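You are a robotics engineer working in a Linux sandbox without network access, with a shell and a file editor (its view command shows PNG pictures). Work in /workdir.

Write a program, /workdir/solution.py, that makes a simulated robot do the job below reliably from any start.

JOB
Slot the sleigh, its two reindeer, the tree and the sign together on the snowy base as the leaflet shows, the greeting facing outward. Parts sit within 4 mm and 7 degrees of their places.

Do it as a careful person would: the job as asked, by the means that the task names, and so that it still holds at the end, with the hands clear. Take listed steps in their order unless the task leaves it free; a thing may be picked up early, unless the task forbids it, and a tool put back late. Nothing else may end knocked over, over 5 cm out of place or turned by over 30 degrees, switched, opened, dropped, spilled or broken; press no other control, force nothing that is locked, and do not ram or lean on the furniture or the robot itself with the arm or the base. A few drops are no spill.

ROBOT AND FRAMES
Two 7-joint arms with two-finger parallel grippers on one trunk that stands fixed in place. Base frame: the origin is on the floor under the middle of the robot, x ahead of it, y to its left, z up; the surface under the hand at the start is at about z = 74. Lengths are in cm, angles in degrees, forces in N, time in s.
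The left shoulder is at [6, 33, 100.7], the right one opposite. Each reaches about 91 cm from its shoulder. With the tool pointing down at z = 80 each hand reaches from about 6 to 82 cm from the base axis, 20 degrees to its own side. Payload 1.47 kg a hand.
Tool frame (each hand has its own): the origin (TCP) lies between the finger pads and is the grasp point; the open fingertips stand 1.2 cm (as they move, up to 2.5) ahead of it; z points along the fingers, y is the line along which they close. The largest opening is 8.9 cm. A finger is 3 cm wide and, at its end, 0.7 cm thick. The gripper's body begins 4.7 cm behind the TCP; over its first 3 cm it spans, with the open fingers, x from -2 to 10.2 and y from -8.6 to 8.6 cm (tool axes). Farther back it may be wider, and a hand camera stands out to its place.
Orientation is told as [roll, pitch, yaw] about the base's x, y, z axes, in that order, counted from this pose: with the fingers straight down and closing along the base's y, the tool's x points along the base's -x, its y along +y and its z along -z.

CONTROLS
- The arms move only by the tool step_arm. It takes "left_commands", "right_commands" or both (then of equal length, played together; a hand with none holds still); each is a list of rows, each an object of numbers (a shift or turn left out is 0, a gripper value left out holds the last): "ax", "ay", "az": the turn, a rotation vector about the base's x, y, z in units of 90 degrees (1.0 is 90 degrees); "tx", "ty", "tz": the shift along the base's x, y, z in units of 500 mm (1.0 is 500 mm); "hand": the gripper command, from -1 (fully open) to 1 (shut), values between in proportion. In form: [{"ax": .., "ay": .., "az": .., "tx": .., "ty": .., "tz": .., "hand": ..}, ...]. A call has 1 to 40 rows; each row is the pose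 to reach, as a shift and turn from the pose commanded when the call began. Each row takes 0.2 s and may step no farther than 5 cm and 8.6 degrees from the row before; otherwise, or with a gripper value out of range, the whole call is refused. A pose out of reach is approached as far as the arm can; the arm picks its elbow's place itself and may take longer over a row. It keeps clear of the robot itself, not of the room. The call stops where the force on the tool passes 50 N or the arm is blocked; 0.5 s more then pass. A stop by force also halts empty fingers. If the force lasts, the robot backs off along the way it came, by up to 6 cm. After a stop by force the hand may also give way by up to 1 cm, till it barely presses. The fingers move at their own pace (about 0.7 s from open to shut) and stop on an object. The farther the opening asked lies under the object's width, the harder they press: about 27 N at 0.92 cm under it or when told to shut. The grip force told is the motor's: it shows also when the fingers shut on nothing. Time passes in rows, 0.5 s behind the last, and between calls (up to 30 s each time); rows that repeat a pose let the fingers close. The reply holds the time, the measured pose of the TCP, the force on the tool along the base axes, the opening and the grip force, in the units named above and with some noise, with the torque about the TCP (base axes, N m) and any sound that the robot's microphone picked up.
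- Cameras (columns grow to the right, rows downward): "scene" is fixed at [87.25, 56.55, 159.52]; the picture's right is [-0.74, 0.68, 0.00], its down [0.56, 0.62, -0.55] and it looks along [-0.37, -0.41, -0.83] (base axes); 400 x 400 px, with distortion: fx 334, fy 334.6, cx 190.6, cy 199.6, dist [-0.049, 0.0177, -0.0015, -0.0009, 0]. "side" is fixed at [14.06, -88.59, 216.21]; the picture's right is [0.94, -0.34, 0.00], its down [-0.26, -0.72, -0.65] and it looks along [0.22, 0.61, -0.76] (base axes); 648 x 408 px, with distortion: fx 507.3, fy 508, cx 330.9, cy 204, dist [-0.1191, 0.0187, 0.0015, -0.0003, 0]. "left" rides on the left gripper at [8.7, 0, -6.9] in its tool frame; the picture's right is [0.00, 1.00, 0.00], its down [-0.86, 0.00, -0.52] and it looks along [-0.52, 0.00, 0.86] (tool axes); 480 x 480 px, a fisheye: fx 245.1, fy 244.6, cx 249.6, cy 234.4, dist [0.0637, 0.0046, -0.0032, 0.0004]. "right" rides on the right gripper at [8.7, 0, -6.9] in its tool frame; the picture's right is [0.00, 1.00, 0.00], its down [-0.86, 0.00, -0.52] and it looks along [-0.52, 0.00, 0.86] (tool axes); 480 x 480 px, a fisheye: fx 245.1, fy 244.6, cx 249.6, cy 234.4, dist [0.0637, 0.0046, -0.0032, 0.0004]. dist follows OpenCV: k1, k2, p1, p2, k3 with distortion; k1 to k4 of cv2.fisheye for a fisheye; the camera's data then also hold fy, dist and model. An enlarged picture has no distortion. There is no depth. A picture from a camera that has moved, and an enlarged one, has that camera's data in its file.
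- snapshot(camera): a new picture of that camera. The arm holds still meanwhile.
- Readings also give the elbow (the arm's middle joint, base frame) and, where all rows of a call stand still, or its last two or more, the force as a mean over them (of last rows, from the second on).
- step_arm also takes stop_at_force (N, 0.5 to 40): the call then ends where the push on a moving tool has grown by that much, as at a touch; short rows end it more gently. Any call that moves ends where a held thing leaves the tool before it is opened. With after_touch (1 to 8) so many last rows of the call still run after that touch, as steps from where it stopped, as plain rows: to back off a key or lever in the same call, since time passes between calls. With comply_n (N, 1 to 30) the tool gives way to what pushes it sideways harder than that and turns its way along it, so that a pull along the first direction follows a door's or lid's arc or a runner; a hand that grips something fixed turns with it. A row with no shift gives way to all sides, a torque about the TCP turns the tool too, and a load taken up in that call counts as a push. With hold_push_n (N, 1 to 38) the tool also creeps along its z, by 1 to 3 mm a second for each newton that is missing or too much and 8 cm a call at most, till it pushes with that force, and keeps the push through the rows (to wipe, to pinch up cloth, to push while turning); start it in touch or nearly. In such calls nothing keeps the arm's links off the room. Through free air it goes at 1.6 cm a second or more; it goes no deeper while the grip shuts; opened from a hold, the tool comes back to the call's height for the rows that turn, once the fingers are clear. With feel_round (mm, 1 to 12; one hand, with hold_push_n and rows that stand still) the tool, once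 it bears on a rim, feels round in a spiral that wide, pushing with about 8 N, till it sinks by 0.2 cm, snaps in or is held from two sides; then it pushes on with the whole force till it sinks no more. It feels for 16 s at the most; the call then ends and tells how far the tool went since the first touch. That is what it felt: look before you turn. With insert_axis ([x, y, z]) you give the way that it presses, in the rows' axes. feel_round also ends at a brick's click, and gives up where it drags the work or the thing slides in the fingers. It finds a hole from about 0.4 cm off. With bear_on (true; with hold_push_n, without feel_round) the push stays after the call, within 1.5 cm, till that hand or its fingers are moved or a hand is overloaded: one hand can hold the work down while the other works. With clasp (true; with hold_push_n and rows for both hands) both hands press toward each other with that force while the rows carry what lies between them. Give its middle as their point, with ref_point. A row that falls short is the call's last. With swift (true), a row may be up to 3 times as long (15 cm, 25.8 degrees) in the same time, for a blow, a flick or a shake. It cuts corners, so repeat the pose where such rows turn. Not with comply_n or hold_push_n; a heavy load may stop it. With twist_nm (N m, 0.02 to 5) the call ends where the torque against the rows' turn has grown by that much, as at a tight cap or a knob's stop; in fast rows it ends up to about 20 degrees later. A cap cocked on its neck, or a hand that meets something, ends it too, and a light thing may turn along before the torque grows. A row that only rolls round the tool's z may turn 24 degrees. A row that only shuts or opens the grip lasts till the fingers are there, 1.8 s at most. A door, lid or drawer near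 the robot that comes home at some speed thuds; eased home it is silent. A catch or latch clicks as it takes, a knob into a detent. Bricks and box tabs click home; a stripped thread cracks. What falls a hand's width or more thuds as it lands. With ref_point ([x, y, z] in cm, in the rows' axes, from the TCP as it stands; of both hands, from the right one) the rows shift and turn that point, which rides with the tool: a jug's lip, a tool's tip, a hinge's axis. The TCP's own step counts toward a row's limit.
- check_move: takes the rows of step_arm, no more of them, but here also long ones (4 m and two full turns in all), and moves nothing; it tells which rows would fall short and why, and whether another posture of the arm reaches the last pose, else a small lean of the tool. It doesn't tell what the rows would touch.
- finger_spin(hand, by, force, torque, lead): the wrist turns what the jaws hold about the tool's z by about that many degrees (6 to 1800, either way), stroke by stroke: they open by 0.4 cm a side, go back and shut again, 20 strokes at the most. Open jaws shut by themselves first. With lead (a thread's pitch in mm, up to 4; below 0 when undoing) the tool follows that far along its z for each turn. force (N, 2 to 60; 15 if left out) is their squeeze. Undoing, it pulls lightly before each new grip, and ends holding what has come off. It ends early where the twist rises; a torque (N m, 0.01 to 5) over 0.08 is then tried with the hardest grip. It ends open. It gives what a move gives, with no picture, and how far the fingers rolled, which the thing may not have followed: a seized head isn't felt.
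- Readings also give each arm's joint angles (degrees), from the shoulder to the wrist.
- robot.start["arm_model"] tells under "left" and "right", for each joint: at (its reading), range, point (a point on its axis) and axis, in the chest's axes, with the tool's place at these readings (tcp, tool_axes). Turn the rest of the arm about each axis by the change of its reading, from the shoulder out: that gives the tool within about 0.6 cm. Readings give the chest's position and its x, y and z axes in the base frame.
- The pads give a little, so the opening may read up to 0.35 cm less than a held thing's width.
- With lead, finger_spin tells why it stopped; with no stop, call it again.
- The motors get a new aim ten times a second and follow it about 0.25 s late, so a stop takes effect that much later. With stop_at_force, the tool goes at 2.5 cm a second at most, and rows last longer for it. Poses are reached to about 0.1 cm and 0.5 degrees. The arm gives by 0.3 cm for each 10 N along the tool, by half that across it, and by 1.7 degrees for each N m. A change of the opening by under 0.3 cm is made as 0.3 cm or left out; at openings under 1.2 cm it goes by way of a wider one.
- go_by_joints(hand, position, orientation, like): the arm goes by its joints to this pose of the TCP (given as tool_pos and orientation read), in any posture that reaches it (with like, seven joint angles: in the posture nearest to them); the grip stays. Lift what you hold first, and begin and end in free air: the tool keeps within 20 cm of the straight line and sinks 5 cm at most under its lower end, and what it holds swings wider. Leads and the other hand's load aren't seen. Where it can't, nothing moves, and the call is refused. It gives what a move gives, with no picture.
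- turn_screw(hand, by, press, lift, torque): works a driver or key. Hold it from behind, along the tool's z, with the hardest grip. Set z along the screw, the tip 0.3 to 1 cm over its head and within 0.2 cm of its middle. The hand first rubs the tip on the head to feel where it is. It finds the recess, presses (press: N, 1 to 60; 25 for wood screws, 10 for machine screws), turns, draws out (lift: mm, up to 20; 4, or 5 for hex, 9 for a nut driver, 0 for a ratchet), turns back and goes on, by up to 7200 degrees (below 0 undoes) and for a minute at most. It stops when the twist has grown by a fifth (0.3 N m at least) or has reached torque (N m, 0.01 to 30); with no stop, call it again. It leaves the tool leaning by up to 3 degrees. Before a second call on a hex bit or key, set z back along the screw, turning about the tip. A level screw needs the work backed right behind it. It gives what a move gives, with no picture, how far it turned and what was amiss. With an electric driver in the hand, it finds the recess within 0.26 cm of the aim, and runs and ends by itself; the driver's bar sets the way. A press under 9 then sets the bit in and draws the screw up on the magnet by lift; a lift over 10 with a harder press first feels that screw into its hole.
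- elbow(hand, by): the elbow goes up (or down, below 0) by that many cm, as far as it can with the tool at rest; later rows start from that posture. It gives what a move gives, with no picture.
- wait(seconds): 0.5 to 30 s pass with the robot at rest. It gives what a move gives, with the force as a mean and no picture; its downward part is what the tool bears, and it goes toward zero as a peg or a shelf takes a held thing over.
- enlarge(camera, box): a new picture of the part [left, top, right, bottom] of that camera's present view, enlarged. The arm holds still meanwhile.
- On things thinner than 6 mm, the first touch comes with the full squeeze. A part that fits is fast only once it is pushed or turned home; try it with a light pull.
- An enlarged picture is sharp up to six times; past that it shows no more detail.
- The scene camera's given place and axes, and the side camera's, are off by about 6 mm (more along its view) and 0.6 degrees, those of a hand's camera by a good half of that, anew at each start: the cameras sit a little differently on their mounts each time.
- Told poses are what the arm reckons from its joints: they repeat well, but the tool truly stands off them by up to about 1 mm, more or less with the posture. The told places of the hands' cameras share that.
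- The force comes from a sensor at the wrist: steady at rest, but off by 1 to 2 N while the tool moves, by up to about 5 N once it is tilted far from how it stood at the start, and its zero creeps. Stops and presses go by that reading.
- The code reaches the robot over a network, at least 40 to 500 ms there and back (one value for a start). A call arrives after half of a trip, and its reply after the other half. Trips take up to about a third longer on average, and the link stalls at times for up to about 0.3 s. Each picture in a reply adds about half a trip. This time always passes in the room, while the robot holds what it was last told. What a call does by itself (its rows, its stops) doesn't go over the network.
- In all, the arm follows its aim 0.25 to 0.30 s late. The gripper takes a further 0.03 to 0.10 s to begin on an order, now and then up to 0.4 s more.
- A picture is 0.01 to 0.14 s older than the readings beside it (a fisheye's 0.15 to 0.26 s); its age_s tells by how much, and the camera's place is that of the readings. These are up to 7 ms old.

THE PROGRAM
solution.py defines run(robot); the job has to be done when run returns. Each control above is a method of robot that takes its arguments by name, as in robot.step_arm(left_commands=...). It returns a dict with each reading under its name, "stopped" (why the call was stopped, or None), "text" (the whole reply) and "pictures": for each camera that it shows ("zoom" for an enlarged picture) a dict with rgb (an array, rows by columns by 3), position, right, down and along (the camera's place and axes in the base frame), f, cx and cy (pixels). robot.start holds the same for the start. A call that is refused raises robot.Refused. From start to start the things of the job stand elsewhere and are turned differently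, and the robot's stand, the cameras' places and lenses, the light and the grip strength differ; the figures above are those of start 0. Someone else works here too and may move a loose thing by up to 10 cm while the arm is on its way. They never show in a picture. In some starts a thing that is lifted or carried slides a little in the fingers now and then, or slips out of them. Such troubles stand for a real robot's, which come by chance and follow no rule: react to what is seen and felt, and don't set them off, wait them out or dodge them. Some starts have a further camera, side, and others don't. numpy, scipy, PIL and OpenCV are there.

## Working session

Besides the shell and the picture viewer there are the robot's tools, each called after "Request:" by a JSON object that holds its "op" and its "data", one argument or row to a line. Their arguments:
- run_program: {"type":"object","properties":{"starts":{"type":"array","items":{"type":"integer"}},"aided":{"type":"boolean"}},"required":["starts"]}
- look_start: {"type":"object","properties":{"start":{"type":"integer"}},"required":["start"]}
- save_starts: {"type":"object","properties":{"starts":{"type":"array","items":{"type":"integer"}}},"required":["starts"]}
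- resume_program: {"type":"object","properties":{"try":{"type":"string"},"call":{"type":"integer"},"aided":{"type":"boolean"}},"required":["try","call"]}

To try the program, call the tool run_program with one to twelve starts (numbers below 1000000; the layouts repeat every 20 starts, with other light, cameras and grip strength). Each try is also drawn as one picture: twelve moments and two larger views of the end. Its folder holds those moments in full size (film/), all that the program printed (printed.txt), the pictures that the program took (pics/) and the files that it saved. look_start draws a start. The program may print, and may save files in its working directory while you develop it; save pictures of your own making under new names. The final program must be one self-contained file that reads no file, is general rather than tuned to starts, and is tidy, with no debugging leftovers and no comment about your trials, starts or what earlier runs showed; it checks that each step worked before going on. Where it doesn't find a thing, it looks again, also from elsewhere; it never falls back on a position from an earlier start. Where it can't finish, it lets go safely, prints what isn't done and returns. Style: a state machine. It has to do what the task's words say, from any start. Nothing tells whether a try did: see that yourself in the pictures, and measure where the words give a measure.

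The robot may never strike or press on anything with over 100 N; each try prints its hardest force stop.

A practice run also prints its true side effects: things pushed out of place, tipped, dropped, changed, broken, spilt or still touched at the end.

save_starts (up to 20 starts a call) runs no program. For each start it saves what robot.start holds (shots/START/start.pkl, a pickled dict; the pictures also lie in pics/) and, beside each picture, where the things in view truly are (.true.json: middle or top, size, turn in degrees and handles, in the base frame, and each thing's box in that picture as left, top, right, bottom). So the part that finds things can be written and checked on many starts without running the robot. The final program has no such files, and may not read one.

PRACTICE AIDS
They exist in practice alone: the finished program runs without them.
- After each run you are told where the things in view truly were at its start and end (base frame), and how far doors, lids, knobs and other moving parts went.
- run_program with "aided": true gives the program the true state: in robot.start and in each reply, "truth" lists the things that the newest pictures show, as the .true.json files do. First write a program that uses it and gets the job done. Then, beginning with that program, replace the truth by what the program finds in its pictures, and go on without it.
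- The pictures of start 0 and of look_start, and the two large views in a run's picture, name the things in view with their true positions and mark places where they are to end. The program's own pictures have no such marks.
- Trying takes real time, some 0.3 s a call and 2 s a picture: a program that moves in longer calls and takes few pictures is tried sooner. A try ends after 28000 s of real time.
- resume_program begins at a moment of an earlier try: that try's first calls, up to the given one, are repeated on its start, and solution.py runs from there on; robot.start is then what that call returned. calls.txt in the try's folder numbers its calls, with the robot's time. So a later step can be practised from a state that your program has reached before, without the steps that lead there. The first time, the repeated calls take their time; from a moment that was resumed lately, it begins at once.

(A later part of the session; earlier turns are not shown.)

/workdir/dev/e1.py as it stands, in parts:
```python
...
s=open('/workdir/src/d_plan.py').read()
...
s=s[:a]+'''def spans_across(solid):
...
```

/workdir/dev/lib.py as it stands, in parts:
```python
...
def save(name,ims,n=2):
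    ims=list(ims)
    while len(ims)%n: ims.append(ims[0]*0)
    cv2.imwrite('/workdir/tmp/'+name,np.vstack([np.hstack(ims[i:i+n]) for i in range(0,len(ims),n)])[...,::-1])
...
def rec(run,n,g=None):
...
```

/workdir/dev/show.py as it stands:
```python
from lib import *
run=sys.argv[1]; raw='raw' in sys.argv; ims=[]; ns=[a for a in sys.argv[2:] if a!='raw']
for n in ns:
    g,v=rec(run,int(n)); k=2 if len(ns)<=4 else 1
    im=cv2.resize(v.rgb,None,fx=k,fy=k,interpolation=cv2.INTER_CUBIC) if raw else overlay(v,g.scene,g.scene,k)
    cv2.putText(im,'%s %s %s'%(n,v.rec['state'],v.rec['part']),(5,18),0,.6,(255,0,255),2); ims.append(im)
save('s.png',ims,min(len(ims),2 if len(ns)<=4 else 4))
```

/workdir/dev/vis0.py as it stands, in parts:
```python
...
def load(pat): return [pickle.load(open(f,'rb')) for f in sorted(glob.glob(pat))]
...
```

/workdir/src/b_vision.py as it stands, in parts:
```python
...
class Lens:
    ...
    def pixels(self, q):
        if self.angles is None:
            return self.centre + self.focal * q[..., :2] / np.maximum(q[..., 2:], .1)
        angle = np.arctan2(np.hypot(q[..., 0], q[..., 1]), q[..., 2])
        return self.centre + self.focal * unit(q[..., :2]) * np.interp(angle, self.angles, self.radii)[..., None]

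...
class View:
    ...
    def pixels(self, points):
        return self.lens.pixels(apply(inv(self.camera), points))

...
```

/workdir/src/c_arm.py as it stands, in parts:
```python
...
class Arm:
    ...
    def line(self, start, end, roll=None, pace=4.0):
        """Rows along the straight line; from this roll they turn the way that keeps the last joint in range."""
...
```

Request:
{"op": "run_program", "data": {
  "starts": [41,42,44,47],
  "aided": true
}}

```text
start 41: the program ran to its end; ended at 1882 s after 759 calls; force stops 1, the hardest at 50 N; side effects: none; picture: runs/022_start41/film.png
truly, at the start (base frame, cm): snowy base middle [51.8, -11.7, 74.8], turned 22.0 degrees; sleigh wall middle [56.8, 23.1, 80.5], turned -73.0 degrees; seat bearer middle [38.5, 22.8, 76.5], turned -73.0 degrees; sleigh wall middle [61.0, 24.4, 80.5], turned -73.0 degrees; seat bearer middle [41.4, 13.2, 76.5], turned -73.0 degrees; sleigh backrest middle [46.9, 25.4, 78.1], turned -73.0 degrees; sleigh dashboard middle [49.8, 15.8, 77.3], turned -73.0 degrees; sleigh seat middle [55.5, -40.9, 76.3], turned -89.0 degrees; short tree half middle [51.1, 26.7, 79.6], turned -73.0 degrees; tall tree half middle [54.1, 17.2, 80.3], turned -73.0 degrees; tree star middle [46.2, 12.8, 77.2], turned -73.0 degrees; greeting sign middle [43.0, 23.1, 76.8], turned -73.0 degrees; reindeer body middle [71.4, -37.0, 77.9], turned -89.0 degrees; reindeer leg piece middle [62.5, -33.8, 78.2], turned -89.0 degrees; reindeer leg piece middle [62.6, -40.8, 78.2], turned -89.0 degrees; antler piece middle [67.0, -37.7, 77.6], turned -89.0 degrees
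truly, at the end (base frame, cm): snowy base middle [52.0, -11.2, 74.8], turned 22.0 degrees; sleigh wall middle [49.3, -9.6, 79.9], turned 22.0 degrees; seat bearer middle [48.0, -12.8, 78.9], turned -68.0 degrees; sleigh wall middle [51.1, -14.2, 79.9], turned 22.0 degrees; seat bearer middle [51.7, -11.3, 78.9], turned -68.0 degrees; sleigh backrest middle [45.2, -13.9, 82.1], turned -68.0 degrees; sleigh dashboard middle [54.3, -10.3, 80.6], turned -68.0 degrees; sleigh seat middle [49.8, -12.1, 79.8], turned 22.0 degrees; short tree half middle [37.4, -15.6, 79.0], turned 22.0 degrees; tall tree half middle [37.5, -15.6, 80.6], turned -68.0 degrees; tree star middle [37.5, -15.6, 85.3], turned -158.0 degrees; greeting sign middle [52.2, -17.3, 76.2], turned 22.0 degrees; reindeer body middle [65.4, -9.0, 81.0], turned 22.0 degrees; reindeer leg piece middle [63.1, -10.0, 77.6], turned -68.0 degrees; reindeer leg piece middle [66.1, -8.8, 77.6], turned -68.0 degrees; antler piece middle [67.6, -8.2, 84.3], turned -68.0 degrees
Trouble: the wall slipped out
Trouble: the backrest slipped out
Trouble: the leg slipped out
Trouble: stopped in row 1 (right hand): the held thing left the tool; the commanded pose is now the measured one
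Trouble: the body slipped out
Trouble: stopped in row 5 (right hand): the force on the tool changed by as much as was asked; the commanded pose now lies on the row's line, as far along as the tool got
Trouble: stopped in row 5 (right hand): the force on the tool changed by as much as was asked; the commanded pose now lies on the row's line, as far along as the tool got
Trouble: the antlers slipped out
Trouble: stopped in row 9 (right hand): the force on the tool passed its limit at 50 N (the readings are from after the stop); the commanded pose is now the measured one
Trouble: the short tree slipped out
Trouble: the tall tree slipped out
Trouble: the antlers slipped out
Trouble: the fingers did not close on the antlers
Trouble: the fingers did not close on the antlers
Trouble: the fingers did not close on the antlers
Not done: antlers

start 42: the program ran to its end; ended at 1988 s after 856 calls; force stops 0; side effects: none; picture: runs/022_start42/film.png
truly, at the start (base frame, cm): snowy base middle [60.6, 12.4, 74.8], turned 11.0 degrees; sleigh wall middle [71.5, 48.9, 80.5], turned -89.0 degrees; seat bearer middle [53.8, 53.9, 76.5], turned -89.0 degrees; sleigh wall middle [75.9, 49.0, 80.5], turned -89.0 degrees; seat bearer middle [53.9, 43.9, 76.5], turned -89.0 degrees; sleigh backrest middle [62.6, 54.0, 78.1], turned -89.0 degrees; sleigh dashboard middle [62.7, 44.0, 77.3], turned -89.0 degrees; sleigh seat middle [51.8, -15.6, 76.3], turned -100.0 degrees; short tree half middle [67.0, 54.0, 79.6], turned -89.0 degrees; tall tree half middle [67.1, 44.0, 80.3], turned -89.0 degrees; tree star middle [58.4, 42.1, 77.2], turned -89.0 degrees; greeting sign middle [58.2, 52.9, 76.8], turned -89.0 degrees; reindeer body middle [68.1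, -14.8, 77.9], turned -100.0 degrees; reindeer leg piece middle [60.0, -9.9, 78.2], turned -100.0 degrees; reindeer leg piece middle [58.8, -16.8, 78.2], turned -100.0 degrees; antler piece middle [63.6, -14.6, 77.6], turned -100.0 degrees
truly, at the end (base frame, cm): snowy base middle [46.6, 3.6, 74.8], turned 5.0 degrees; sleigh wall middle [44.4, 6.0, 79.9], turned 5.0 degrees; seat bearer middle [42.3, 3.2, 78.9], turned -85.0 degrees; sleigh wall middle [44.9, 1.0, 79.9], turned 5.0 degrees; seat bearer middle [46.3, 3.6, 78.9], turned 95.0 degrees; sleigh backrest middle [39.3, 3.0, 82.1], turned -85.0 degrees; sleigh dashboard middle [49.1, 3.9, 80.6], turned -85.0 degrees; sleigh seat middle [44.3, 3.4, 79.8], turned -175.0 degrees; short tree half middle [31.4, 3.6, 79.0], turned -174.0 degrees; tall tree half middle [31.4, 3.6, 80.6], turned -84.0 degrees; tree star middle [31.4, 3.6, 85.3], turned 5.0 degrees; greeting sign middle [60.3, 47.8, 75.8], turned -86.0 degrees; reindeer body middle [60.1, 1.9, 81.1], turned 6.0 degrees; reindeer leg piece middle [57.6, 1.6, 77.6], turned -85.0 degrees; reindeer leg piece middle [60.8, 2.0, 77.6], turned -85.0 degrees; antler piece middle [62.5, 2.1, 84.3], turned 96.0 degrees
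Trouble: the wall slipped out
Trouble: the wall slipped out
Trouble: the bearer slipped out
Trouble: the bearer slipped out
Trouble: the seat slipped out
Trouble: the dashboard slipped out
Trouble: the antlers slipped out
Trouble: the tall tree slipped out
Trouble: the star slipped out
Trouble: the sign slipped out
Not done: sign

start 44: the program ran to its end; ended at 1614 s after 645 calls; force stops 0; side effects: none; picture: runs/022_start44/film.png
truly, at the start (base frame, cm): snowy base middle [55.9, -4.7, 74.8], turned 149.0 degrees; sleigh wall middle [54.9, 23.8, 80.5], turned -88.0 degrees; seat bearer middle [37.2, 28.5, 76.5], turned -88.0 degrees; sleigh wall middle [59.3, 23.9, 80.5], turned -88.0 degrees; seat bearer middle [37.5, 18.5, 76.5], turned -88.0 degrees; sleigh backrest middle [46.0, 28.7, 78.1], turned -88.0 degrees; sleigh dashboard middle [46.3, 18.7, 77.3], turned -88.0 degrees; sleigh seat middle [47.4, -33.4, 76.3], turned -89.0 degrees; short tree half middle [50.4, 28.8, 79.6], turned -88.0 degrees; tall tree half middle [50.7, 18.8, 80.3], turned -88.0 degrees; tree star middle [41.9, 16.8, 77.2], turned -88.0 degrees; greeting sign middle [41.6, 27.6, 76.8], turned -88.0 degrees; reindeer body middle [63.3, -29.5, 77.9], turned -89.0 degrees; reindeer leg piece middle [54.4, -26.3, 78.2], turned -89.0 degrees; reindeer leg piece middle [54.5, -33.3, 78.2], turned -89.0 degrees; antler piece middle [58.9, -30.2, 77.6], turned -89.0 degrees
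truly, at the end (base frame, cm): snowy base middle [44.7, -0.9, 74.8], turned 161.0 degrees; sleigh wall middle [45.7, -3.9, 79.9], turned 161.0 degrees; seat bearer middle [48.8, -2.3, 78.9], turned -109.0 degrees; sleigh wall middle [47.4, 0.8, 79.9], turned 161.0 degrees; seat bearer middle [45.0, -1.0, 78.9], turned -109.0 degrees; sleigh backrest middle [51.6, -3.3, 82.1], turned -109.0 degrees; sleigh dashboard middle [42.4, -0.1, 80.6], turned -109.0 degrees; sleigh seat middle [46.9, -1.7, 79.8], turned 161.0 degrees; short tree half middle [58.6, -7.1, 79.0], turned -19.0 degrees; tall tree half middle [58.6, -7.1, 80.6], turned -109.0 degrees; tree star middle [58.6, -7.1, 85.3], turned -18.0 degrees; greeting sign middle [48.6, 3.8, 76.2], turned 161.0 degrees; reindeer body middle [33.1, 6.2, 81.1], turned 161.0 degrees; reindeer leg piece middle [35.5, 5.4, 77.6], turned -109.0 degrees; reindeer leg piece middle [32.5, 6.4, 77.6], turned -109.0 degrees; antler piece middle [30.8, 7.0, 84.3], turned -109.0 degrees
Trouble: the wall slipped out
Trouble: the seat slipped out
Trouble: the body slipped out
Trouble: the short tree slipped out
Trouble: the tall tree slipped out
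Trouble: the sign slipped out
All parts are in place.

start 47: the program ran to its end; ended at 1605 s after 671 calls; force stops 0; side effects: none; picture: runs/022_start47/film.png
truly, at the start (base frame, cm): snowy base middle [51.3, 0.7, 74.8], turned 17.0 degrees; sleigh wall middle [65.8, 30.0, 80.5], turned -99.0 degrees; seat bearer middle [49.2, 37.8, 76.5], turned -99.0 degrees; sleigh wall middle [70.2, 29.3, 80.5], turned -99.0 degrees; seat bearer middle [47.7, 27.9, 76.5], turned -99.0 degrees; sleigh backrest middle [57.9, 36.5, 78.1], turned -99.0 degrees; sleigh dashboard middle [56.4, 26.6, 77.3], turned -99.0 degrees; sleigh seat middle [51.6, -33.5, 76.3], turned -82.0 degrees; short tree half middle [62.3, 35.8, 79.6], turned -99.0 degrees; tall tree half middle [60.7, 25.9, 80.3], turned -99.0 degrees; tree star middle [51.7, 25.5, 77.2], turned -99.0 degrees; greeting sign middle [53.4, 36.1, 76.8], turned -99.0 degrees; reindeer body middle [66.8, -27.7, 77.9], turned -82.0 degrees; reindeer leg piece middle [57.6, -25.6, 78.2], turned -82.0 degrees; reindeer leg piece middle [58.6, -32.5, 78.2], turned -82.0 degrees; antler piece middle [62.6, -28.9, 77.6], turned -82.0 degrees
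truly, at the end (base frame, cm): snowy base middle [47.5, -1.8, 74.8], turned 18.0 degrees; sleigh wall middle [44.8, -0.1, 79.9], turned 18.0 degrees; seat bearer middle [43.3, -3.2, 78.9], turned -72.0 degrees; sleigh wall middle [46.4, -4.8, 79.9], turned 18.0 degrees; seat bearer middle [47.1, -2.0, 78.9], turned -72.0 degrees; sleigh backrest middle [40.5, -4.1, 82.1], turned -72.0 degrees; sleigh dashboard middle [49.8, -1.1, 80.6], turned -72.0 degrees; sleigh seat middle [45.2, -2.6, 79.8], turned 19.0 degrees; short tree half middle [32.7, -5.3, 79.0], turned -162.0 degrees; tall tree half middle [32.6, -5.3, 80.6], turned -72.0 degrees; tree star middle [32.7, -5.3, 85.3], turned -162.0 degrees; greeting sign middle [47.3, -7.9, 76.2], turned 18.0 degrees; reindeer body middle [61.1, -0.5, 81.0], turned 19.0 degrees; reindeer leg piece middle [58.7, -1.3, 77.6], turned -71.0 degrees; reindeer leg piece middle [61.7, -0.3, 77.6], turned -72.0 degrees; antler piece middle [63.3, 0.3, 84.3], turned -72.0 degrees
Trouble: the wall slipped out
Trouble: the seat slipped out
Trouble: the body slipped out
Trouble: stopped in row 5 (right hand): the force on the tool changed by as much as was asked; the commanded pose now lies on the row's line, as far along as the tool got
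Trouble: the antlers slipped out
Trouble: the short tree slipped out
Trouble: the sign slipped out
All parts are in place.
```

```bash
cd /workdir; export PYTHONDONTWRITEBYTECODE=1; python dev/sum.py 022 | sed -e 's/([^)]*s[01]\.[0-9]*)//g' -e 's/<TROUBLE the [a-z ]* slipped out>/<D>/g' -e 's/<TROUBLE stopped in \(row [0-9]*\)[^>]*>/<stop \1>/g' | fold -w 220
```

```text
022_start41  | : stretch  survey  calibrate  calibrate  | wall0:agc<D> seek {[56.64 23.2 80.39] slope 87 on left rack}{left w 0.30 direct tilt 2}agcmiurk.... | backr5:agc<D> seek {[46.77 25.75 78. ] slope 89 on left rack
}{left w 0.30 direct tilt 0}agcmiurk. | leg7:agcmiurk. | leg9:agcm<D> seek <stop row 1> recover  seek {[61.81 -4.26 77.47] slope 90 on base}.. | body12:agc<D> seek {[ 69.36 -19.07 74.15] slope 0 on None}{right w 2.43 rel
ay tilt 0}ag<stop row 5> recover  seek {[ 69.37 -19.08 74.15] slope 0 on None}{right w 2.43 relay tilt 0}ag<stop row 5> recover  seek {[ 69.37 -19.07 74.15] slope 0 on None}{right w 7.11 relay tilt 0}agc meet  hand_over 
cmiurk. | antle14:agc<D> seek {[ 78.66 -32.14 75.05] slope 17 on None} nudge  seek {[ 79.78 -32.43 74.15] slope 0 on None} nudge  seek {[ 80.38 -21.03 74.15] slope 0 on None} nudge <stop row 9> recover  seek {[ 80.37 -21
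.03 74.15] slope 0 on None} nudge  postpone  | short15:agc<D> seek {[46.29 23.82 77. ] slope 22 on left rack}{left w 5.36 relay tilt 22}agc meet  hand_over cmiurk | tall 16:agc<D> seek {[53.03 15.38 80.3 ] slope 89 on le
ft rack}{right w 0.30 direct tilt 0}agcmiurk. | sign18:agcmiuFiurk | antle14: seek {[ 80.38 -21.05 74.15] slope 0 on None} nudge  seek [antle 0.16 0.14 0.28 2.4 5.3 2.9 s0.37][antle 0.17 0.11 -0.35 4.3 3.8 -2.2 s0.34]{[ 
73.9 -20.02 74.15] slope 0 on None} | antle13: seek {[67.99 -8.01 84.06] slope 87 on base}{right w 0.30 direct tilt 2}agiurk | antle14: seek {[ 73.87 -20.04 74.15] slope 0 on None}{right w 5.10 relay tilt 0}agc meet <D> 
seek {[ 76.15 -14.03 74.15] slope 0 on None}{right w 5.10 relay tilt 0}ag<TROUBLE the fingers did not close on the antlers> recover  seek {[ 76.15 -14.05 74.15] slope 0 on None}{right w 5.80 relay tilt 0}ag<TROUBLE the f
ingers did not close on the antlers> recover  seek {[ 76.17 -14.06 74.15] slope 0 on None}{right w 5.10 relay tilt 0}ag<TROUBLE the fingers did not close on the antlers> recover  seek {[ 76.14 -14.04 74.15] slope 0 on No
ne} give_up  recover  | : inspect  restore  finish  

022_start42  | : stretch  survey  calibrate  calibrate  | wall0:agc<D> seek {[61.2 21.45 75.36] slope 9 on None}{left w 6.69 relay tilt 9}agc meet  hand_over cmiurk | wall1: draw_rack  draw_base  | wall0: lift cmiurk | w
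all1:agc<D> seek {[65.79 40.77 79.37] slope 63 on left rack}{left w 0.30 direct tilt 34}agcmiurk | beare2:agc<D> seek {[45.62 43.81 74.15] slope 0 on None}{left w 6.87 relay tilt 0}agc meet  hand_over cmiurk | beare3:agc
<D> seek {[48.91 34.47 74.15] slope 0 on None}{left w 6.87 relay tilt 0}agc meet  hand_over cmiurk | seat4:agc<D> seek {[41.3 -6.65 74.15] slope 0 on None}{left w 5.60 direct tilt 0}agcmiurk | backr5:agcmiurk | dashb6:ag
c<D> seek {[51.18 24.83 74.15] slope 0 on None}{left w 6.60 relay tilt 0}agc meet  hand_over cmiurk... | leg10:agcmiuFiurk.. | antle13:agc<D> seek {[77.43 -0.05 74.15] slope 0 on None} nudge  seek {[71.64 9.78 74.15] slo
pe 0 on None}{left w 5.10 relay tilt 0}agc meet  hand_over cmiurk.. | tall 16:agc<D> seek {[49.14 32.17 74.15] slope 0 on None}{left w 6.33 relay tilt 0}agc meet  hand_over cmiurk | star17:agc<D> seek {[35.02 11.76 74.15
] slope 0 on None}{right w 3.83 relay tilt 0}agc meet  hand_over cmiurk | sign18:agc<D> seek {[59.04 51.08 76.01] slope 23 on left rack} nudge  seek {[58.05 50.96 75.45] slope 0 on left rack} nudge  seek {[58.07 49. 75.7
4] slope 12 on left rack} nudge  seek {[58.06 47.82 75.81] slope 13 on left rack} nudge  postpone  seek {[58.07 47.82 75.76] slope 12 on left rack} nudge  postpone  seek {[58.06 47.82 75.75] slope 13 on left rack} nudge 
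 postpone  give_up  recover  | : inspect  restore  restore  finish  

022_start44  | : stretch  survey  calibrate  calibrate . | wall1: draw_base  | wall0:uiurk | wall1:agc<D> seek {[48.08 1.72 80.72] slope 89 on base}{right w 0.30 direct tilt 0}agcmiurk.. | seat4:agc<D> seek {[ 48.24 -31.
32 76.24] slope 1 on right rack}{left w 4.60 relay tilt 20}agc meet  hand_over cmiurk. | dashb6:agcmiuFiurk | leg7:agcmiuFiurk.. | leg10:agcmiuFiurk. | body12:agc<D> seek {[ 70.31 -22.81 75.15] slope 20 on None}{right w 
2.43 relay tilt 12}agc meet  hand_over cmiurk. | antle14:a seek {[ 67.64 -29.95 77.36] slope 89 on right rack}{right w 0.30 direct tilt 31}agcmiurk | short15:agc<D> seek {[56.02 14.91 76.28] slope 0 on left rack}{right w
 6.37 relay tilt 0}agc meet  hand_over cmiurk | tall 16:agc<D> seek {[57.15 -2.33 80.68] slope 89 on base}{right w 0.30 direct tilt 0}agcmiuFiurk. | sign18:agc<D> seek {[41.62 27.59 76.81] slope 87 on left rack}{left w 0
.30 direct tilt 2}agcmiurk | : inspect [seat 0.01 0.01 -0.11 3.2 0.5 -0.6 s0.85] restore  finish  

022_start47  | : stretch  survey  calibrate  calibrate . | wall1: draw_base  | wall0:uiuiurk | wall1:agc<D> seek {[ 48.06 -10.34 75.4 ] slope 13 on None}{left w 5.10 relay tilt 13}agc meet  hand_over cmiurk | beare2:agcm
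iurk. | seat4:agc<D> seek {[ 47.52 -14.35 74.15] slope 0 on None}{right w 5.60 direct tilt 0}agcmiurk....... | body12:agc<D> seek {[ 73.26 -47.48 74.15] slope 0 on None}{right w 2.43 relay tilt 0}ag<stop row 5> recover  
seek {[ 73.27 -47.45 74.15] slope 0 on None}{right w 2.43 relay tilt 35}agc meet  hand_over cmiurk | antle13:agc<D> seek {[ 69.17 -19.51 77.18] slope 88 on None}{right w 0.30 relay tilt 23}agc meet  hand_over  back_away 
 meet  hand_over  back_away  put_down  seek {[33.92 14.86 77.04] slope 89 on None}{left w 0.30 relay tilt 1}agc meet  hand_over cmiurk. | short15:agc<D> seek {[62.58 38.07 79.13] slope 89 on left rack}{left w 0.30 direct
 tilt 35}agcmiurk | tall 16:agcmiuFiurk. | sign18:agc<D> seek {[53.32 36.05 76.68] slope 89 on left rack}{left w 0.30 direct tilt 0}agcmiurk | : inspect  restore  finish  
```

```bash
cd /workdir/runs; f(){ sed -e 's/sp \[[^]]*\] share/share/' -e 's/sup \[.*//' | grep -v -E "fit (locate|side_view|knocked|refit|sits_right)" | cut -c1-200; }; awk '/found.*69.36/{c=1} c&&n++<14' 022_start41/log.txt | f;  echo; awk '/found.*78.66/{c=1} c&&n++<110' 022_start41/log.txt | f | grep -v "w 8.8"
```

```text
 729.4    found [ 69.36 -19.07  74.15] slope 0 up [-0.44  0.9  -0.  ] on None
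 729.4 CHOOSE ('body', 12) #327
 729.4    plan right w 2.43 relay at [-1.38  2.33  1.21] z [ 0. -1.  0.] y [-0. -0. -1.] tilt 0
 729.4 APPROACH ('body', 12) #327
 739.3    right 18  [ 69.29 -15.67  89.87] tilt 0 j [-10  49  44  68 -33  75   5] r-10 w 3.4 F [-1.2  0.3  0.5]  
 739.3    TRUE body [-0.4  6.9 10.4] [65.2, -9.5, 81.0] 22.0 90 [78.4, 83.7] model 74.0 74.3
 739.3 GRIP ('body', 12) #328
 741.3    right 6  [ 71.23 -19.74  87.06] tilt 0 j [-13  53  43  66 -35  74   2] r-14 w 3.4 F [-0.7  0.2  0. ]  
 747.0    right 31 {'stop_at_force': 5} [ 71.28 -19.66  79.09] tilt 0 j [-13  58  40  71 -37  64   4] r-14 w 3.4 F [-1.3 -0.2  0.4]  ['stopped in row 24 (right hand): FORCE; the commanded pose now lie
 748.8    right 11 {'stop_at_force': 5} [ 71.16 -19.75  78.9 ] tilt 0 j [-13  58  40  71 -37  64   3] r-14 w 3.4 F [-0.7  0.   0. ]  ['stopped in row 5 (right hand): FORCE; the commanded pose now lies
 748.8 TROUBLE stopped in row 5 (right hand): the force on the tool changed by as much as was asked; the commanded pose now lies on the row's line, as far along as the tool got
 748.8 RECOVER ('body', 12) #331
 750.1    left go_by_joints  [ 34.01  49.97 100.97] tilt 0 j [-29 -29  -2 137  -1  72  60] r58 w 1.28 F [1. 0. 0.]  
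 751.3    right 1  [ 71.11 -19.78  78.9 ] tilt 0 j [-12  58  39  70 -37  65   3] r-14 w 4.88 F [-0.7  0.4  0.1]  

 984.8    found [ 78.66 -32.14  75.05] slope 17 up [ 0.73  0.64 -0.24] on None
 984.8 CHOOSE ('antlers', 14) #433
 984.8 NUDGE ('antlers', 14) #433
 996.2    right 21  [ 78.38 -35.76  91.15] tilt 6 j [-17  60  39  43 -35  78   9] r-2 w 0.0 F [-1.1  0.3  0.3]  
 998.8    right 9  [ 78.4  -35.79  79.5 ] tilt 3 j [-16  69  35  44 -35  71   9] r-1 w 0.0 F [-0.7 -0.1 -0.1]  
1001.2    right 8 {'stop_at_force': 5} [ 78.37 -35.77  77.93] tilt 3 j [-16  70  35  45 -35  69  10] r-1 w 0.0 F [-1.   0.   0.1]  
1003.4    right 12 {'stop_at_force': 2.5} [ 78.35 -35.75  77.84] tilt 3 j [-16  70  35  45 -35  69  10] r-1 w 0.0 F [-1.   0.1  0.3]  ['stopped in row 7 (right hand): FORCE; the commanded pose now lie
1007.2    right 15 {'stop_at_force': 7} [ 78.36 -29.82  77.84] tilt 3 j [-11  70  34  44 -35  69  14] r2 w 0.0 F [-0.7 -0.1  0.4]  ['heard: thud']
1008.4    right 2  [ 78.38 -30.26  78.79] tilt 3 j [-11  70  34  44 -34  70  13] r1 w 0.0 F [-0.6  0.1  0.2]  
1008.4 CHOOSE ('antlers', 14) #439
1008.4 SEEK ('antlers', 14) #439
1010.5    right 6  [ 78.4  -30.3   91.26] tilt 6 j [-11  59  35  43 -31  78  12] r1 w 0.0 F [-0.7  0.   0.2]  
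1028.5    cpu 5 s
1028.5    TRUE antlers [-25.5 -10.2   8.6] [67.4, -8.6, 84.3] -68.0 90 [82.0, 86.5] model 74.0 74.3
1028.5    found [ 79.78 -32.43  74.15] slope 0 up [ 0.69  0.72 -0.  ] on None
1028.5 CHOOSE ('antlers', 14) #448
1028.5 NUDGE ('antlers', 14) #448
1039.6    right 22  [ 79.8  -35.9   91.29] tilt 9 j [-15  60  33  42 -30  74   7] r-2 w 0.0 F [-0.9 -0.1  0.4]  
1042.5    right 10  [ 79.81 -35.91  78.03] tilt 6 j [-15  71  34  44 -35  66   9] r-2 w 0.0 F [-0.8  0.1 -0.4]  
1044.8    right 8 {'stop_at_force': 5} [ 79.75 -35.92  76.65] tilt 6 j [-15  72  34  44 -35  65   9] r-2 w 0.0 F [-0.6  0.1 -0.2]  
1046.6    right 12 {'stop_at_force': 2.5} [ 79.74 -35.93  76.57] tilt 6 j [-15  72  34  44 -35  65   9] r-2 w 0.0 F [-0.7  0.1  0.2]  ['stopped in row 5 (right hand): FORCE; the commanded pose now lie
1053.6    right 31 {'stop_at_force': 7} [ 79.84 -22.93  76.79] tilt 7 j [ -3  73  31  41 -34  65  19] r8 w 0.0 F [-0.5 -2.   3.8]  
1054.8    right 2  [ 79.84 -23.21  77.72] tilt 7 j [ -4  71  31  43 -34  65  19] r8 w 0.0 F [-0.6  0.2  0. ]  
1054.8 CHOOSE ('antlers', 14) #454
1054.8 SEEK ('antlers', 14) #454
1057.3    right 7  [ 79.8  -23.18  91.3 ] tilt 10 j [ -4  60  32  42 -31  73  18] r7 w 0.0 F [-0.7  0.2  0.2]  
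1075.3    cpu 4 s
1075.3    TRUE antlers [-16.6 -10.1  -7. ] [67.4, -8.6, 84.3] -68.0 90 [82.0, 86.5] model 74.0 74.3
1075.3    found [ 80.38 -21.03  74.15] slope 0 up [0.92 0.4  0.  ] on None
1075.3 CHOOSE ('antlers', 14) #463
1075.3 NUDGE ('antlers', 14) #463
1090.3    right 22  [ 84.33 -21.96  91.49] tilt 22 j [ -6  61  34  46 -35  57  20] r8 w 0.0 F [-1.   0.4  0.6]  
1092.9    right 10  [ 84.36 -22.09  81.72] tilt 22 j [ -7  66  31  52 -36  46  22] r7 w 0.0 F [-0.7 -0.2  0.3]  ['stops so far: 1, the hardest at 50 N', 'stopped in row 9 (right hand): the force on th
1092.9 TROUBLE stopped in row 9 (right hand): the force on the tool passed its limit at 50 N (the readings are from after the stop); the commanded pose is now the measured one
1092.9    cpu 6 s
1092.9 RECOVER ('antlers', 14) #465
1095.0    left go_by_joints  [ 34.02  50.02 100.96] tilt 0 j [-29 -30  -2 138  -1  72  60] r58 w 1.28 F [ 0.8  0.5 -0.5]  ['stops so far: 1, the hardest at 50 N']
1096.2    right 1  [ 84.4  -22.08  81.84] tilt 22 j [ -7  66  31  52 -36  46  22] r7 w 1.48 F [-0.9  0.2  0.1]  ['stops so far: 1, the hardest at 50 N']
1099.2    right 11  [ 84.43 -29.57  91.6 ] tilt 22 j [-13  58  33  51 -30  54  13] r1 w 1.48 F [-1.   0.3  0.1]  ['stops so far: 1, the hardest at 50 N']
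1101.0    right 5  [ 84.41 -29.58 101.07] tilt 26 j [-11  54  33  44 -28  61  11] r1 w 1.48 F [-0.8  0.   0.4]  ['stops so far: 1, the hardest at 50 N']
1104.0    right go_by_joints  [ 33.96 -49.97 101.  ] tilt 0 j [-29 -30  -2 137  -1  72  59] r58 w 1.48 F [-0.7  0.1  0.2]  ['stops so far: 1, the hardest at 50 N']
1104.0 CHOOSE ('antlers', 14) #470
1104.0 SEEK ('antlers', 14) #470
1122.0    cpu 5 s
1122.0    TRUE antlers [-16.6 -10.1  -7. ] [67.4, -8.6, 84.3] -68.0 90 [82.0, 86.5] model 74.0 74.3
1122.0    found [ 80.37 -21.03  74.15] slope 0 up [0.92 0.4  0.  ] on None
1122.0 CHOOSE ('antlers', 14) #478
1122.0 NUDGE ('antlers', 14) #478
1122.0 POSTPONE ('antlers', 14) #478
1122.0 CHOOSE ('antlers', 14) #478
1122.0 APPROACH ('short tree', 15) #478
1133.2    left 27  [46.58 25.74 91.26] tilt 0 j [ 11  -7  -1 134   0  53 -59] r-59 w 1.28 F [ 0.7  0.1 -0.5]  ['stops so far: 1, the hardest at 50 N']
1134.4    left 2  [46.79 25.35 91.06] tilt 0 j [ 11  -6  -1 134   0  52 -62] r-61 w 1.28 F [ 0.7  0.3 -0.5]  ['stops so far: 1, the hardest at 50 N']
1143.0    fit approach [165] short tree x [ 0.   -0.02] share 0.94 240 
1143.0    TRUE short tree [0. 0. 0.] [51.1, 26.7, 79.6] -73.0 90 [75.3, 83.8] model 75.3 83.8
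1143.0 GRIP ('short tree', 15) #483
1145.6    left 6  [51.02 26.64 87.34] tilt 0 j [ 10   4  -2 128   0  47 -65] r-64 w 1.28 F [ 0.5  0.3 -0.6]  ['stops so far: 1, the hardest at 50 N']
1149.6    left 16 {'stop_at_force': 5} [51.03 26.66 82.69] tilt 0 j [ 10  10  -2 131   0  40 -65] r-64 w 1.28 F [ 0.6  0.4 -0.2]  ['stops so far: 1, the hardest at 50 N']
1150.8    left 1  [51.03 26.66 82.69] tilt 0 j [ 10   9  -2 131   0  40 -65] r-64 w 0.28 F [ 0.6  0.1 -0.2]  ['stops so far: 1, the hardest at 50 N']
1152.6    left 5  [51.05 26.68 84.17] tilt 0 j [ 10   8  -2 130   0  42 -65] r-64 w 0.28 F [ 0.3  0.6 -0.8]  ['stops so far: 1, the hardest at 50 N']
1152.6 CARRY ('short tree', 15) #487
1154.9    left 7  [50.34 24.84 95.86] tilt 0 j [ 11  -3   0 122   0  61 -66] r-65 w 0.28 F [ 0.5  0.7 -0.9]  ['stops so far: 1, the hardest at 50 N']
1156.1    left 1  [50.35 24.81 95.87] tilt 0 j [ 11  -3   0 122   0  61 -66] r-65 w 1.28 F [ 0.8  0.2 -0.5]  ['heard: thud', 'stops so far: 1, the hardest at 50 N']
1157.3    left 1  [50.35 24.81 95.87] tilt 0 j [ 11  -3   0 122   0  61 -66] r-65 w 0.0 F [ 0.3  0.3 -0.6]  ['stops so far: 1, the hardest at 50 N']
1157.3 TROUBLE the short tree slipped out
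1157.3 CHOOSE ('short tree', 15) #490
1157.3 SEEK ('short tree', 15) #490
```

```bash
cd /workdir/dev; export PYTHONDONTWRITEBYTECODE=1; grep -n "fit locate" ../runs/022_start41/log.txt | awk '{print $2,$5,$6,$7,$8,$9}' | uniq | tr '\n' ';'; python - <<'Q'
import cv2,numpy as np
ims=[cv2.resize(cv2.imread(f'/workdir/shots/{n}/pics/000_scene.png'),None,fx=1.1,fy=1.1) for n in (1,2,4,7,10,13)]
cv2.imwrite('/workdir/tmp/s.png',np.vstack([np.hstack(ims[:3]),np.hstack(ims[3:])]))
Q
```

```text
128.5 [14, 15, 16, 17] wall;379.1 [58, 59, 60, 61] backrest;584.5 [96, 97, 98, 99] leg;729.4 [117, 118, 119, 120] body;776.2 [121, 122, 123, 124] body;822.9 [125, 126, 127, 128] body;984.8 [149, 150, 151, 152] antlers;fit 154, 155, 156] antlers x;fit 158, 159, 160] antlers x;fit 162, 163, 164] antlers x;fit 167, 168, 169] short tree;fit 183, 184, 185] tall tree;fit 211, 212, 213] antlers x;fit 215, 216, 217] antlers x;fit 219, 220, 221] antlers x;fit 226, 227, 228] antlers x;fit 230, 231, 232] antlers x;fit 234, 235, 236] antlers x;fit 238, 239, 240] antlers x;fit 242, 243, 244] antlers x;
```

View /workdir/tmp/s.png

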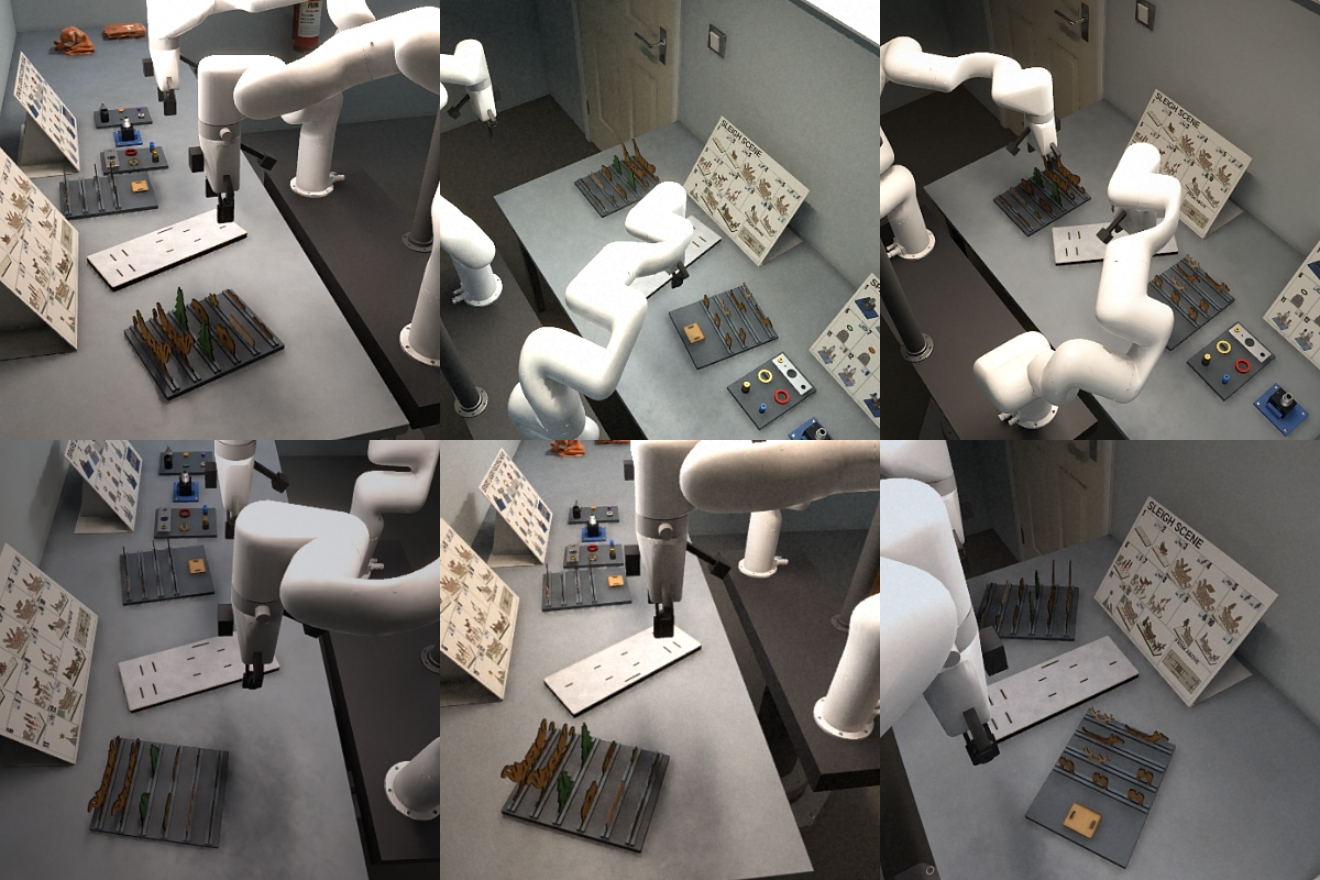

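```bash
cd /workdir/dev; export PYTHONDONTWRITEBYTECODE=1; python - <<'Q'
import json,glob
names=set()
for f in glob.glob('/workdir/shots/*/pics/*.true.json'):
    d=json.load(open(f)); names|={t['name'] for t in d['things']}
print(names, d.keys())
Q
python show.py 022_start41 raw 157 159 161 163 117 118 119 120 1 2
```

```text
{'sleigh backrest', 'snowy base', 'short tree half', 'reindeer leg piece', 'antler piece', 'sleigh dashboard', 'tree star', 'tall tree half', 'seat bearer', 'sleigh seat', 'sleigh wall', 'greeting sign', 'reindeer body'} dict_keys(['time_s', 'things'])
```

View /workdir/tmp/s.png

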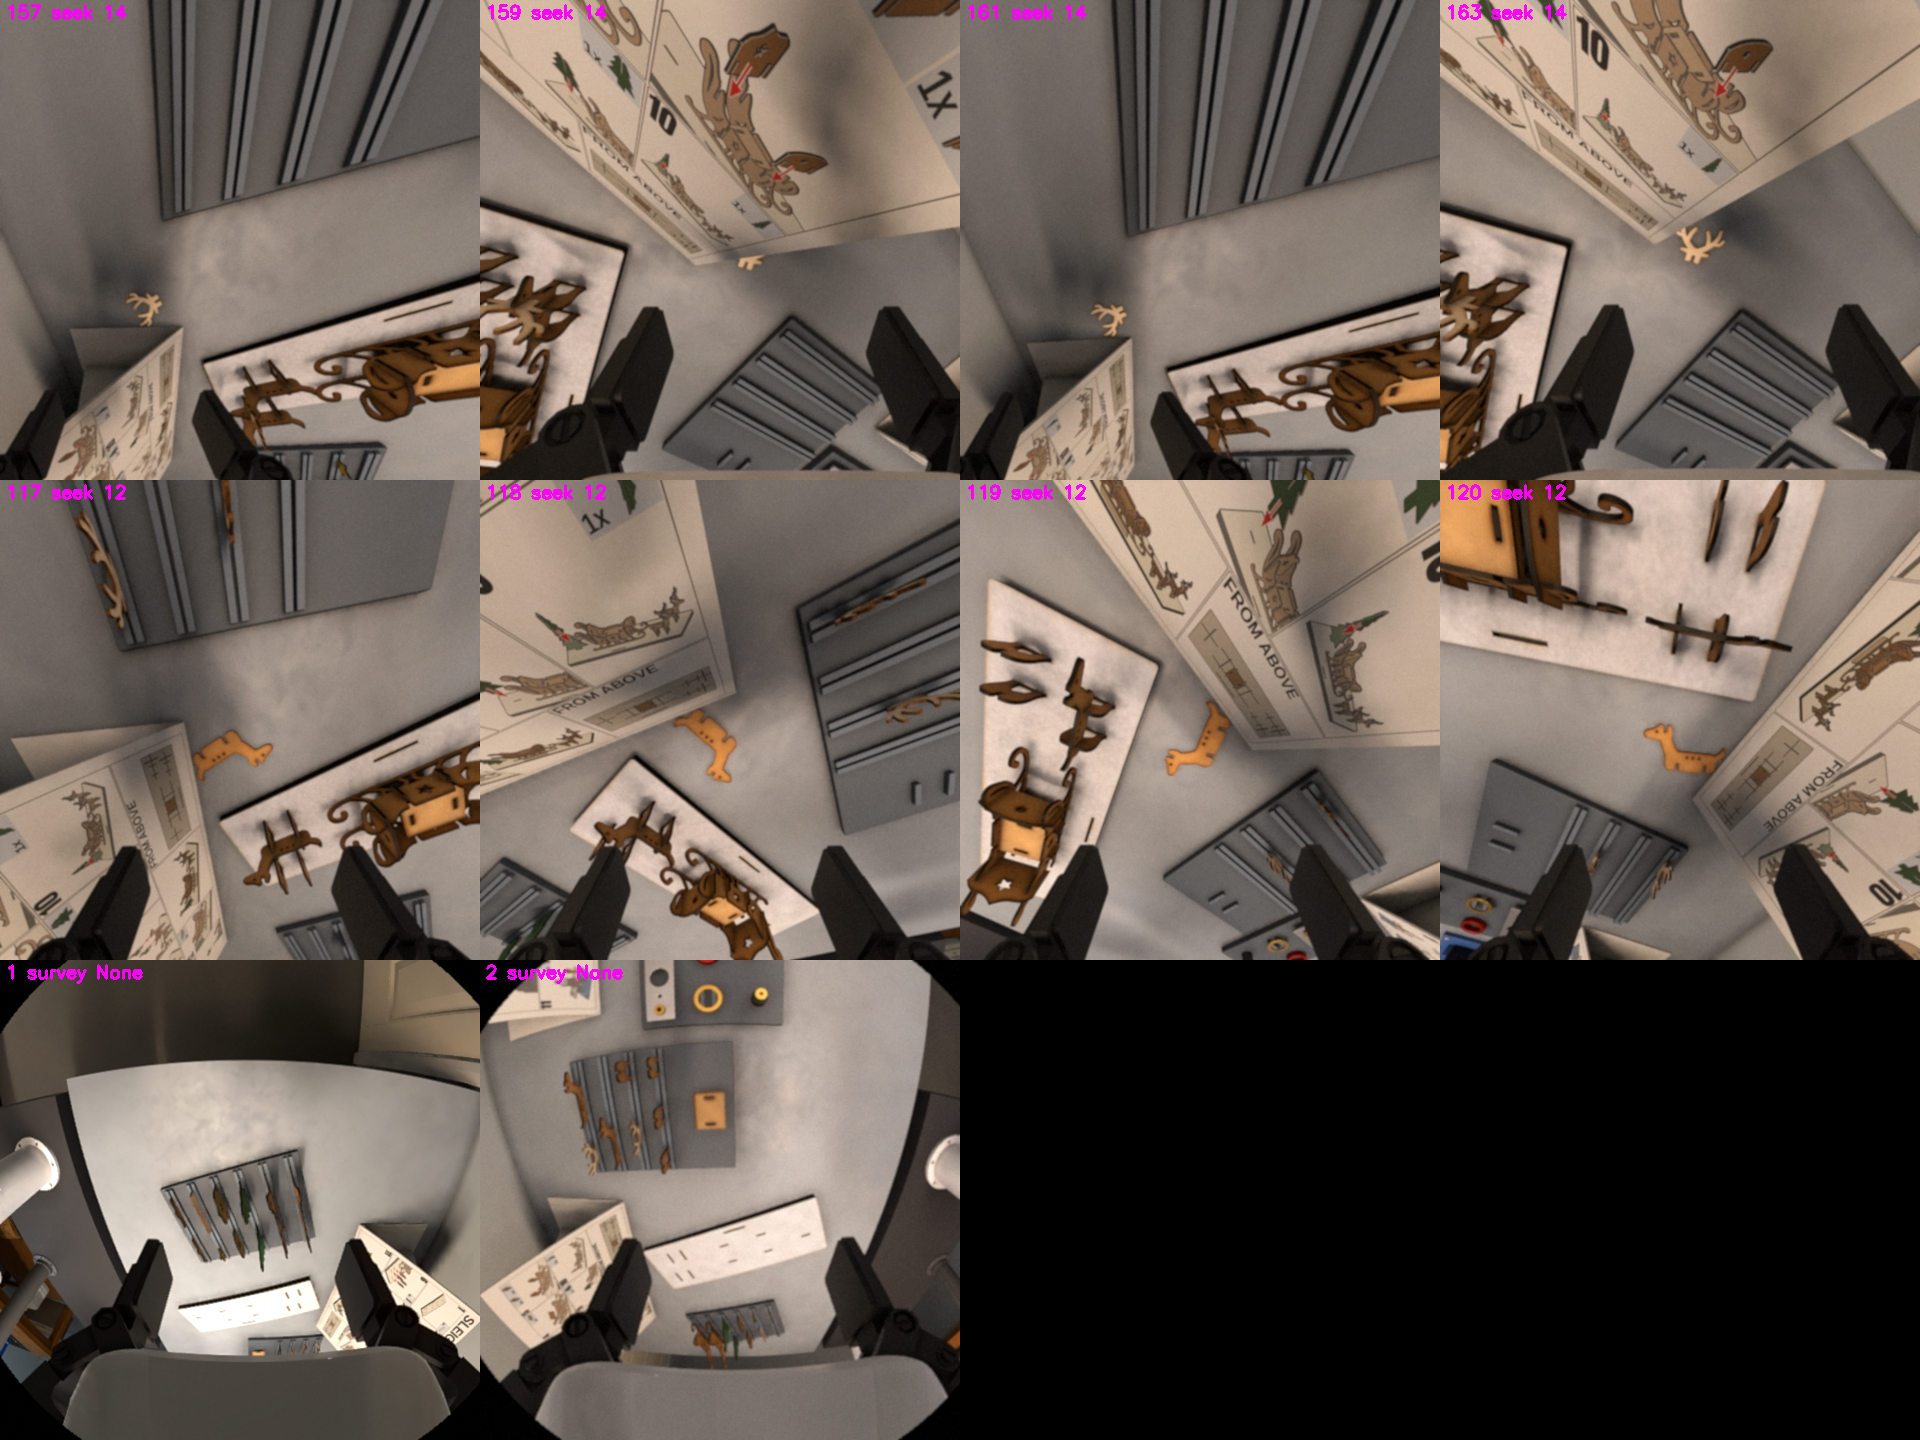

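```bash
cd /workdir/dev; export PYTHONDONTWRITEBYTECODE=1; cat > lf0.py <<'Q'
from l1 import *
ims=[]
for run in sys.argv[1:]:
    g,v=rec(run,12)
    for n in (1,2):
        v=rec(run,n,g)[1]
        x,y=np.meshgrid(np.arange(110,15,-.25),np.arange(50,-50,-.25),indexing='ij'); P=np.dstack([x,y,x*0+74])
        px=v.pixels(P).astype(np.float32); im=cv2.remap(v.rgb,px,None,cv2.INTER_CUBIC)
        for xx in range(20,110,10): cv2.line(im,(0,(110-xx)*4),(12,(110-xx)*4),(255,0,0)); cv2.putText(im,str(xx),(14,(110-xx)*4+4),0,.35,(255,0,0))
        for yy in range(-40,50,10): cv2.line(im,((50-yy)*4,0),((50-yy)*4,10),(255,0,0)); cv2.putText(im,str(yy),((50-yy)*4-8,22),0,.35,(255,0,0))
        cv2.putText(im,'%s e%.1f'%(run[-7:],g.edge),(100,370),0,.5,(255,0,255)); ims.append(im)
save('s.png',ims,4)
Q
python lf0.py 022_start41 022_start42 022_start44 022_start47 021_start38 020_start35
```

```text
(no output)
```

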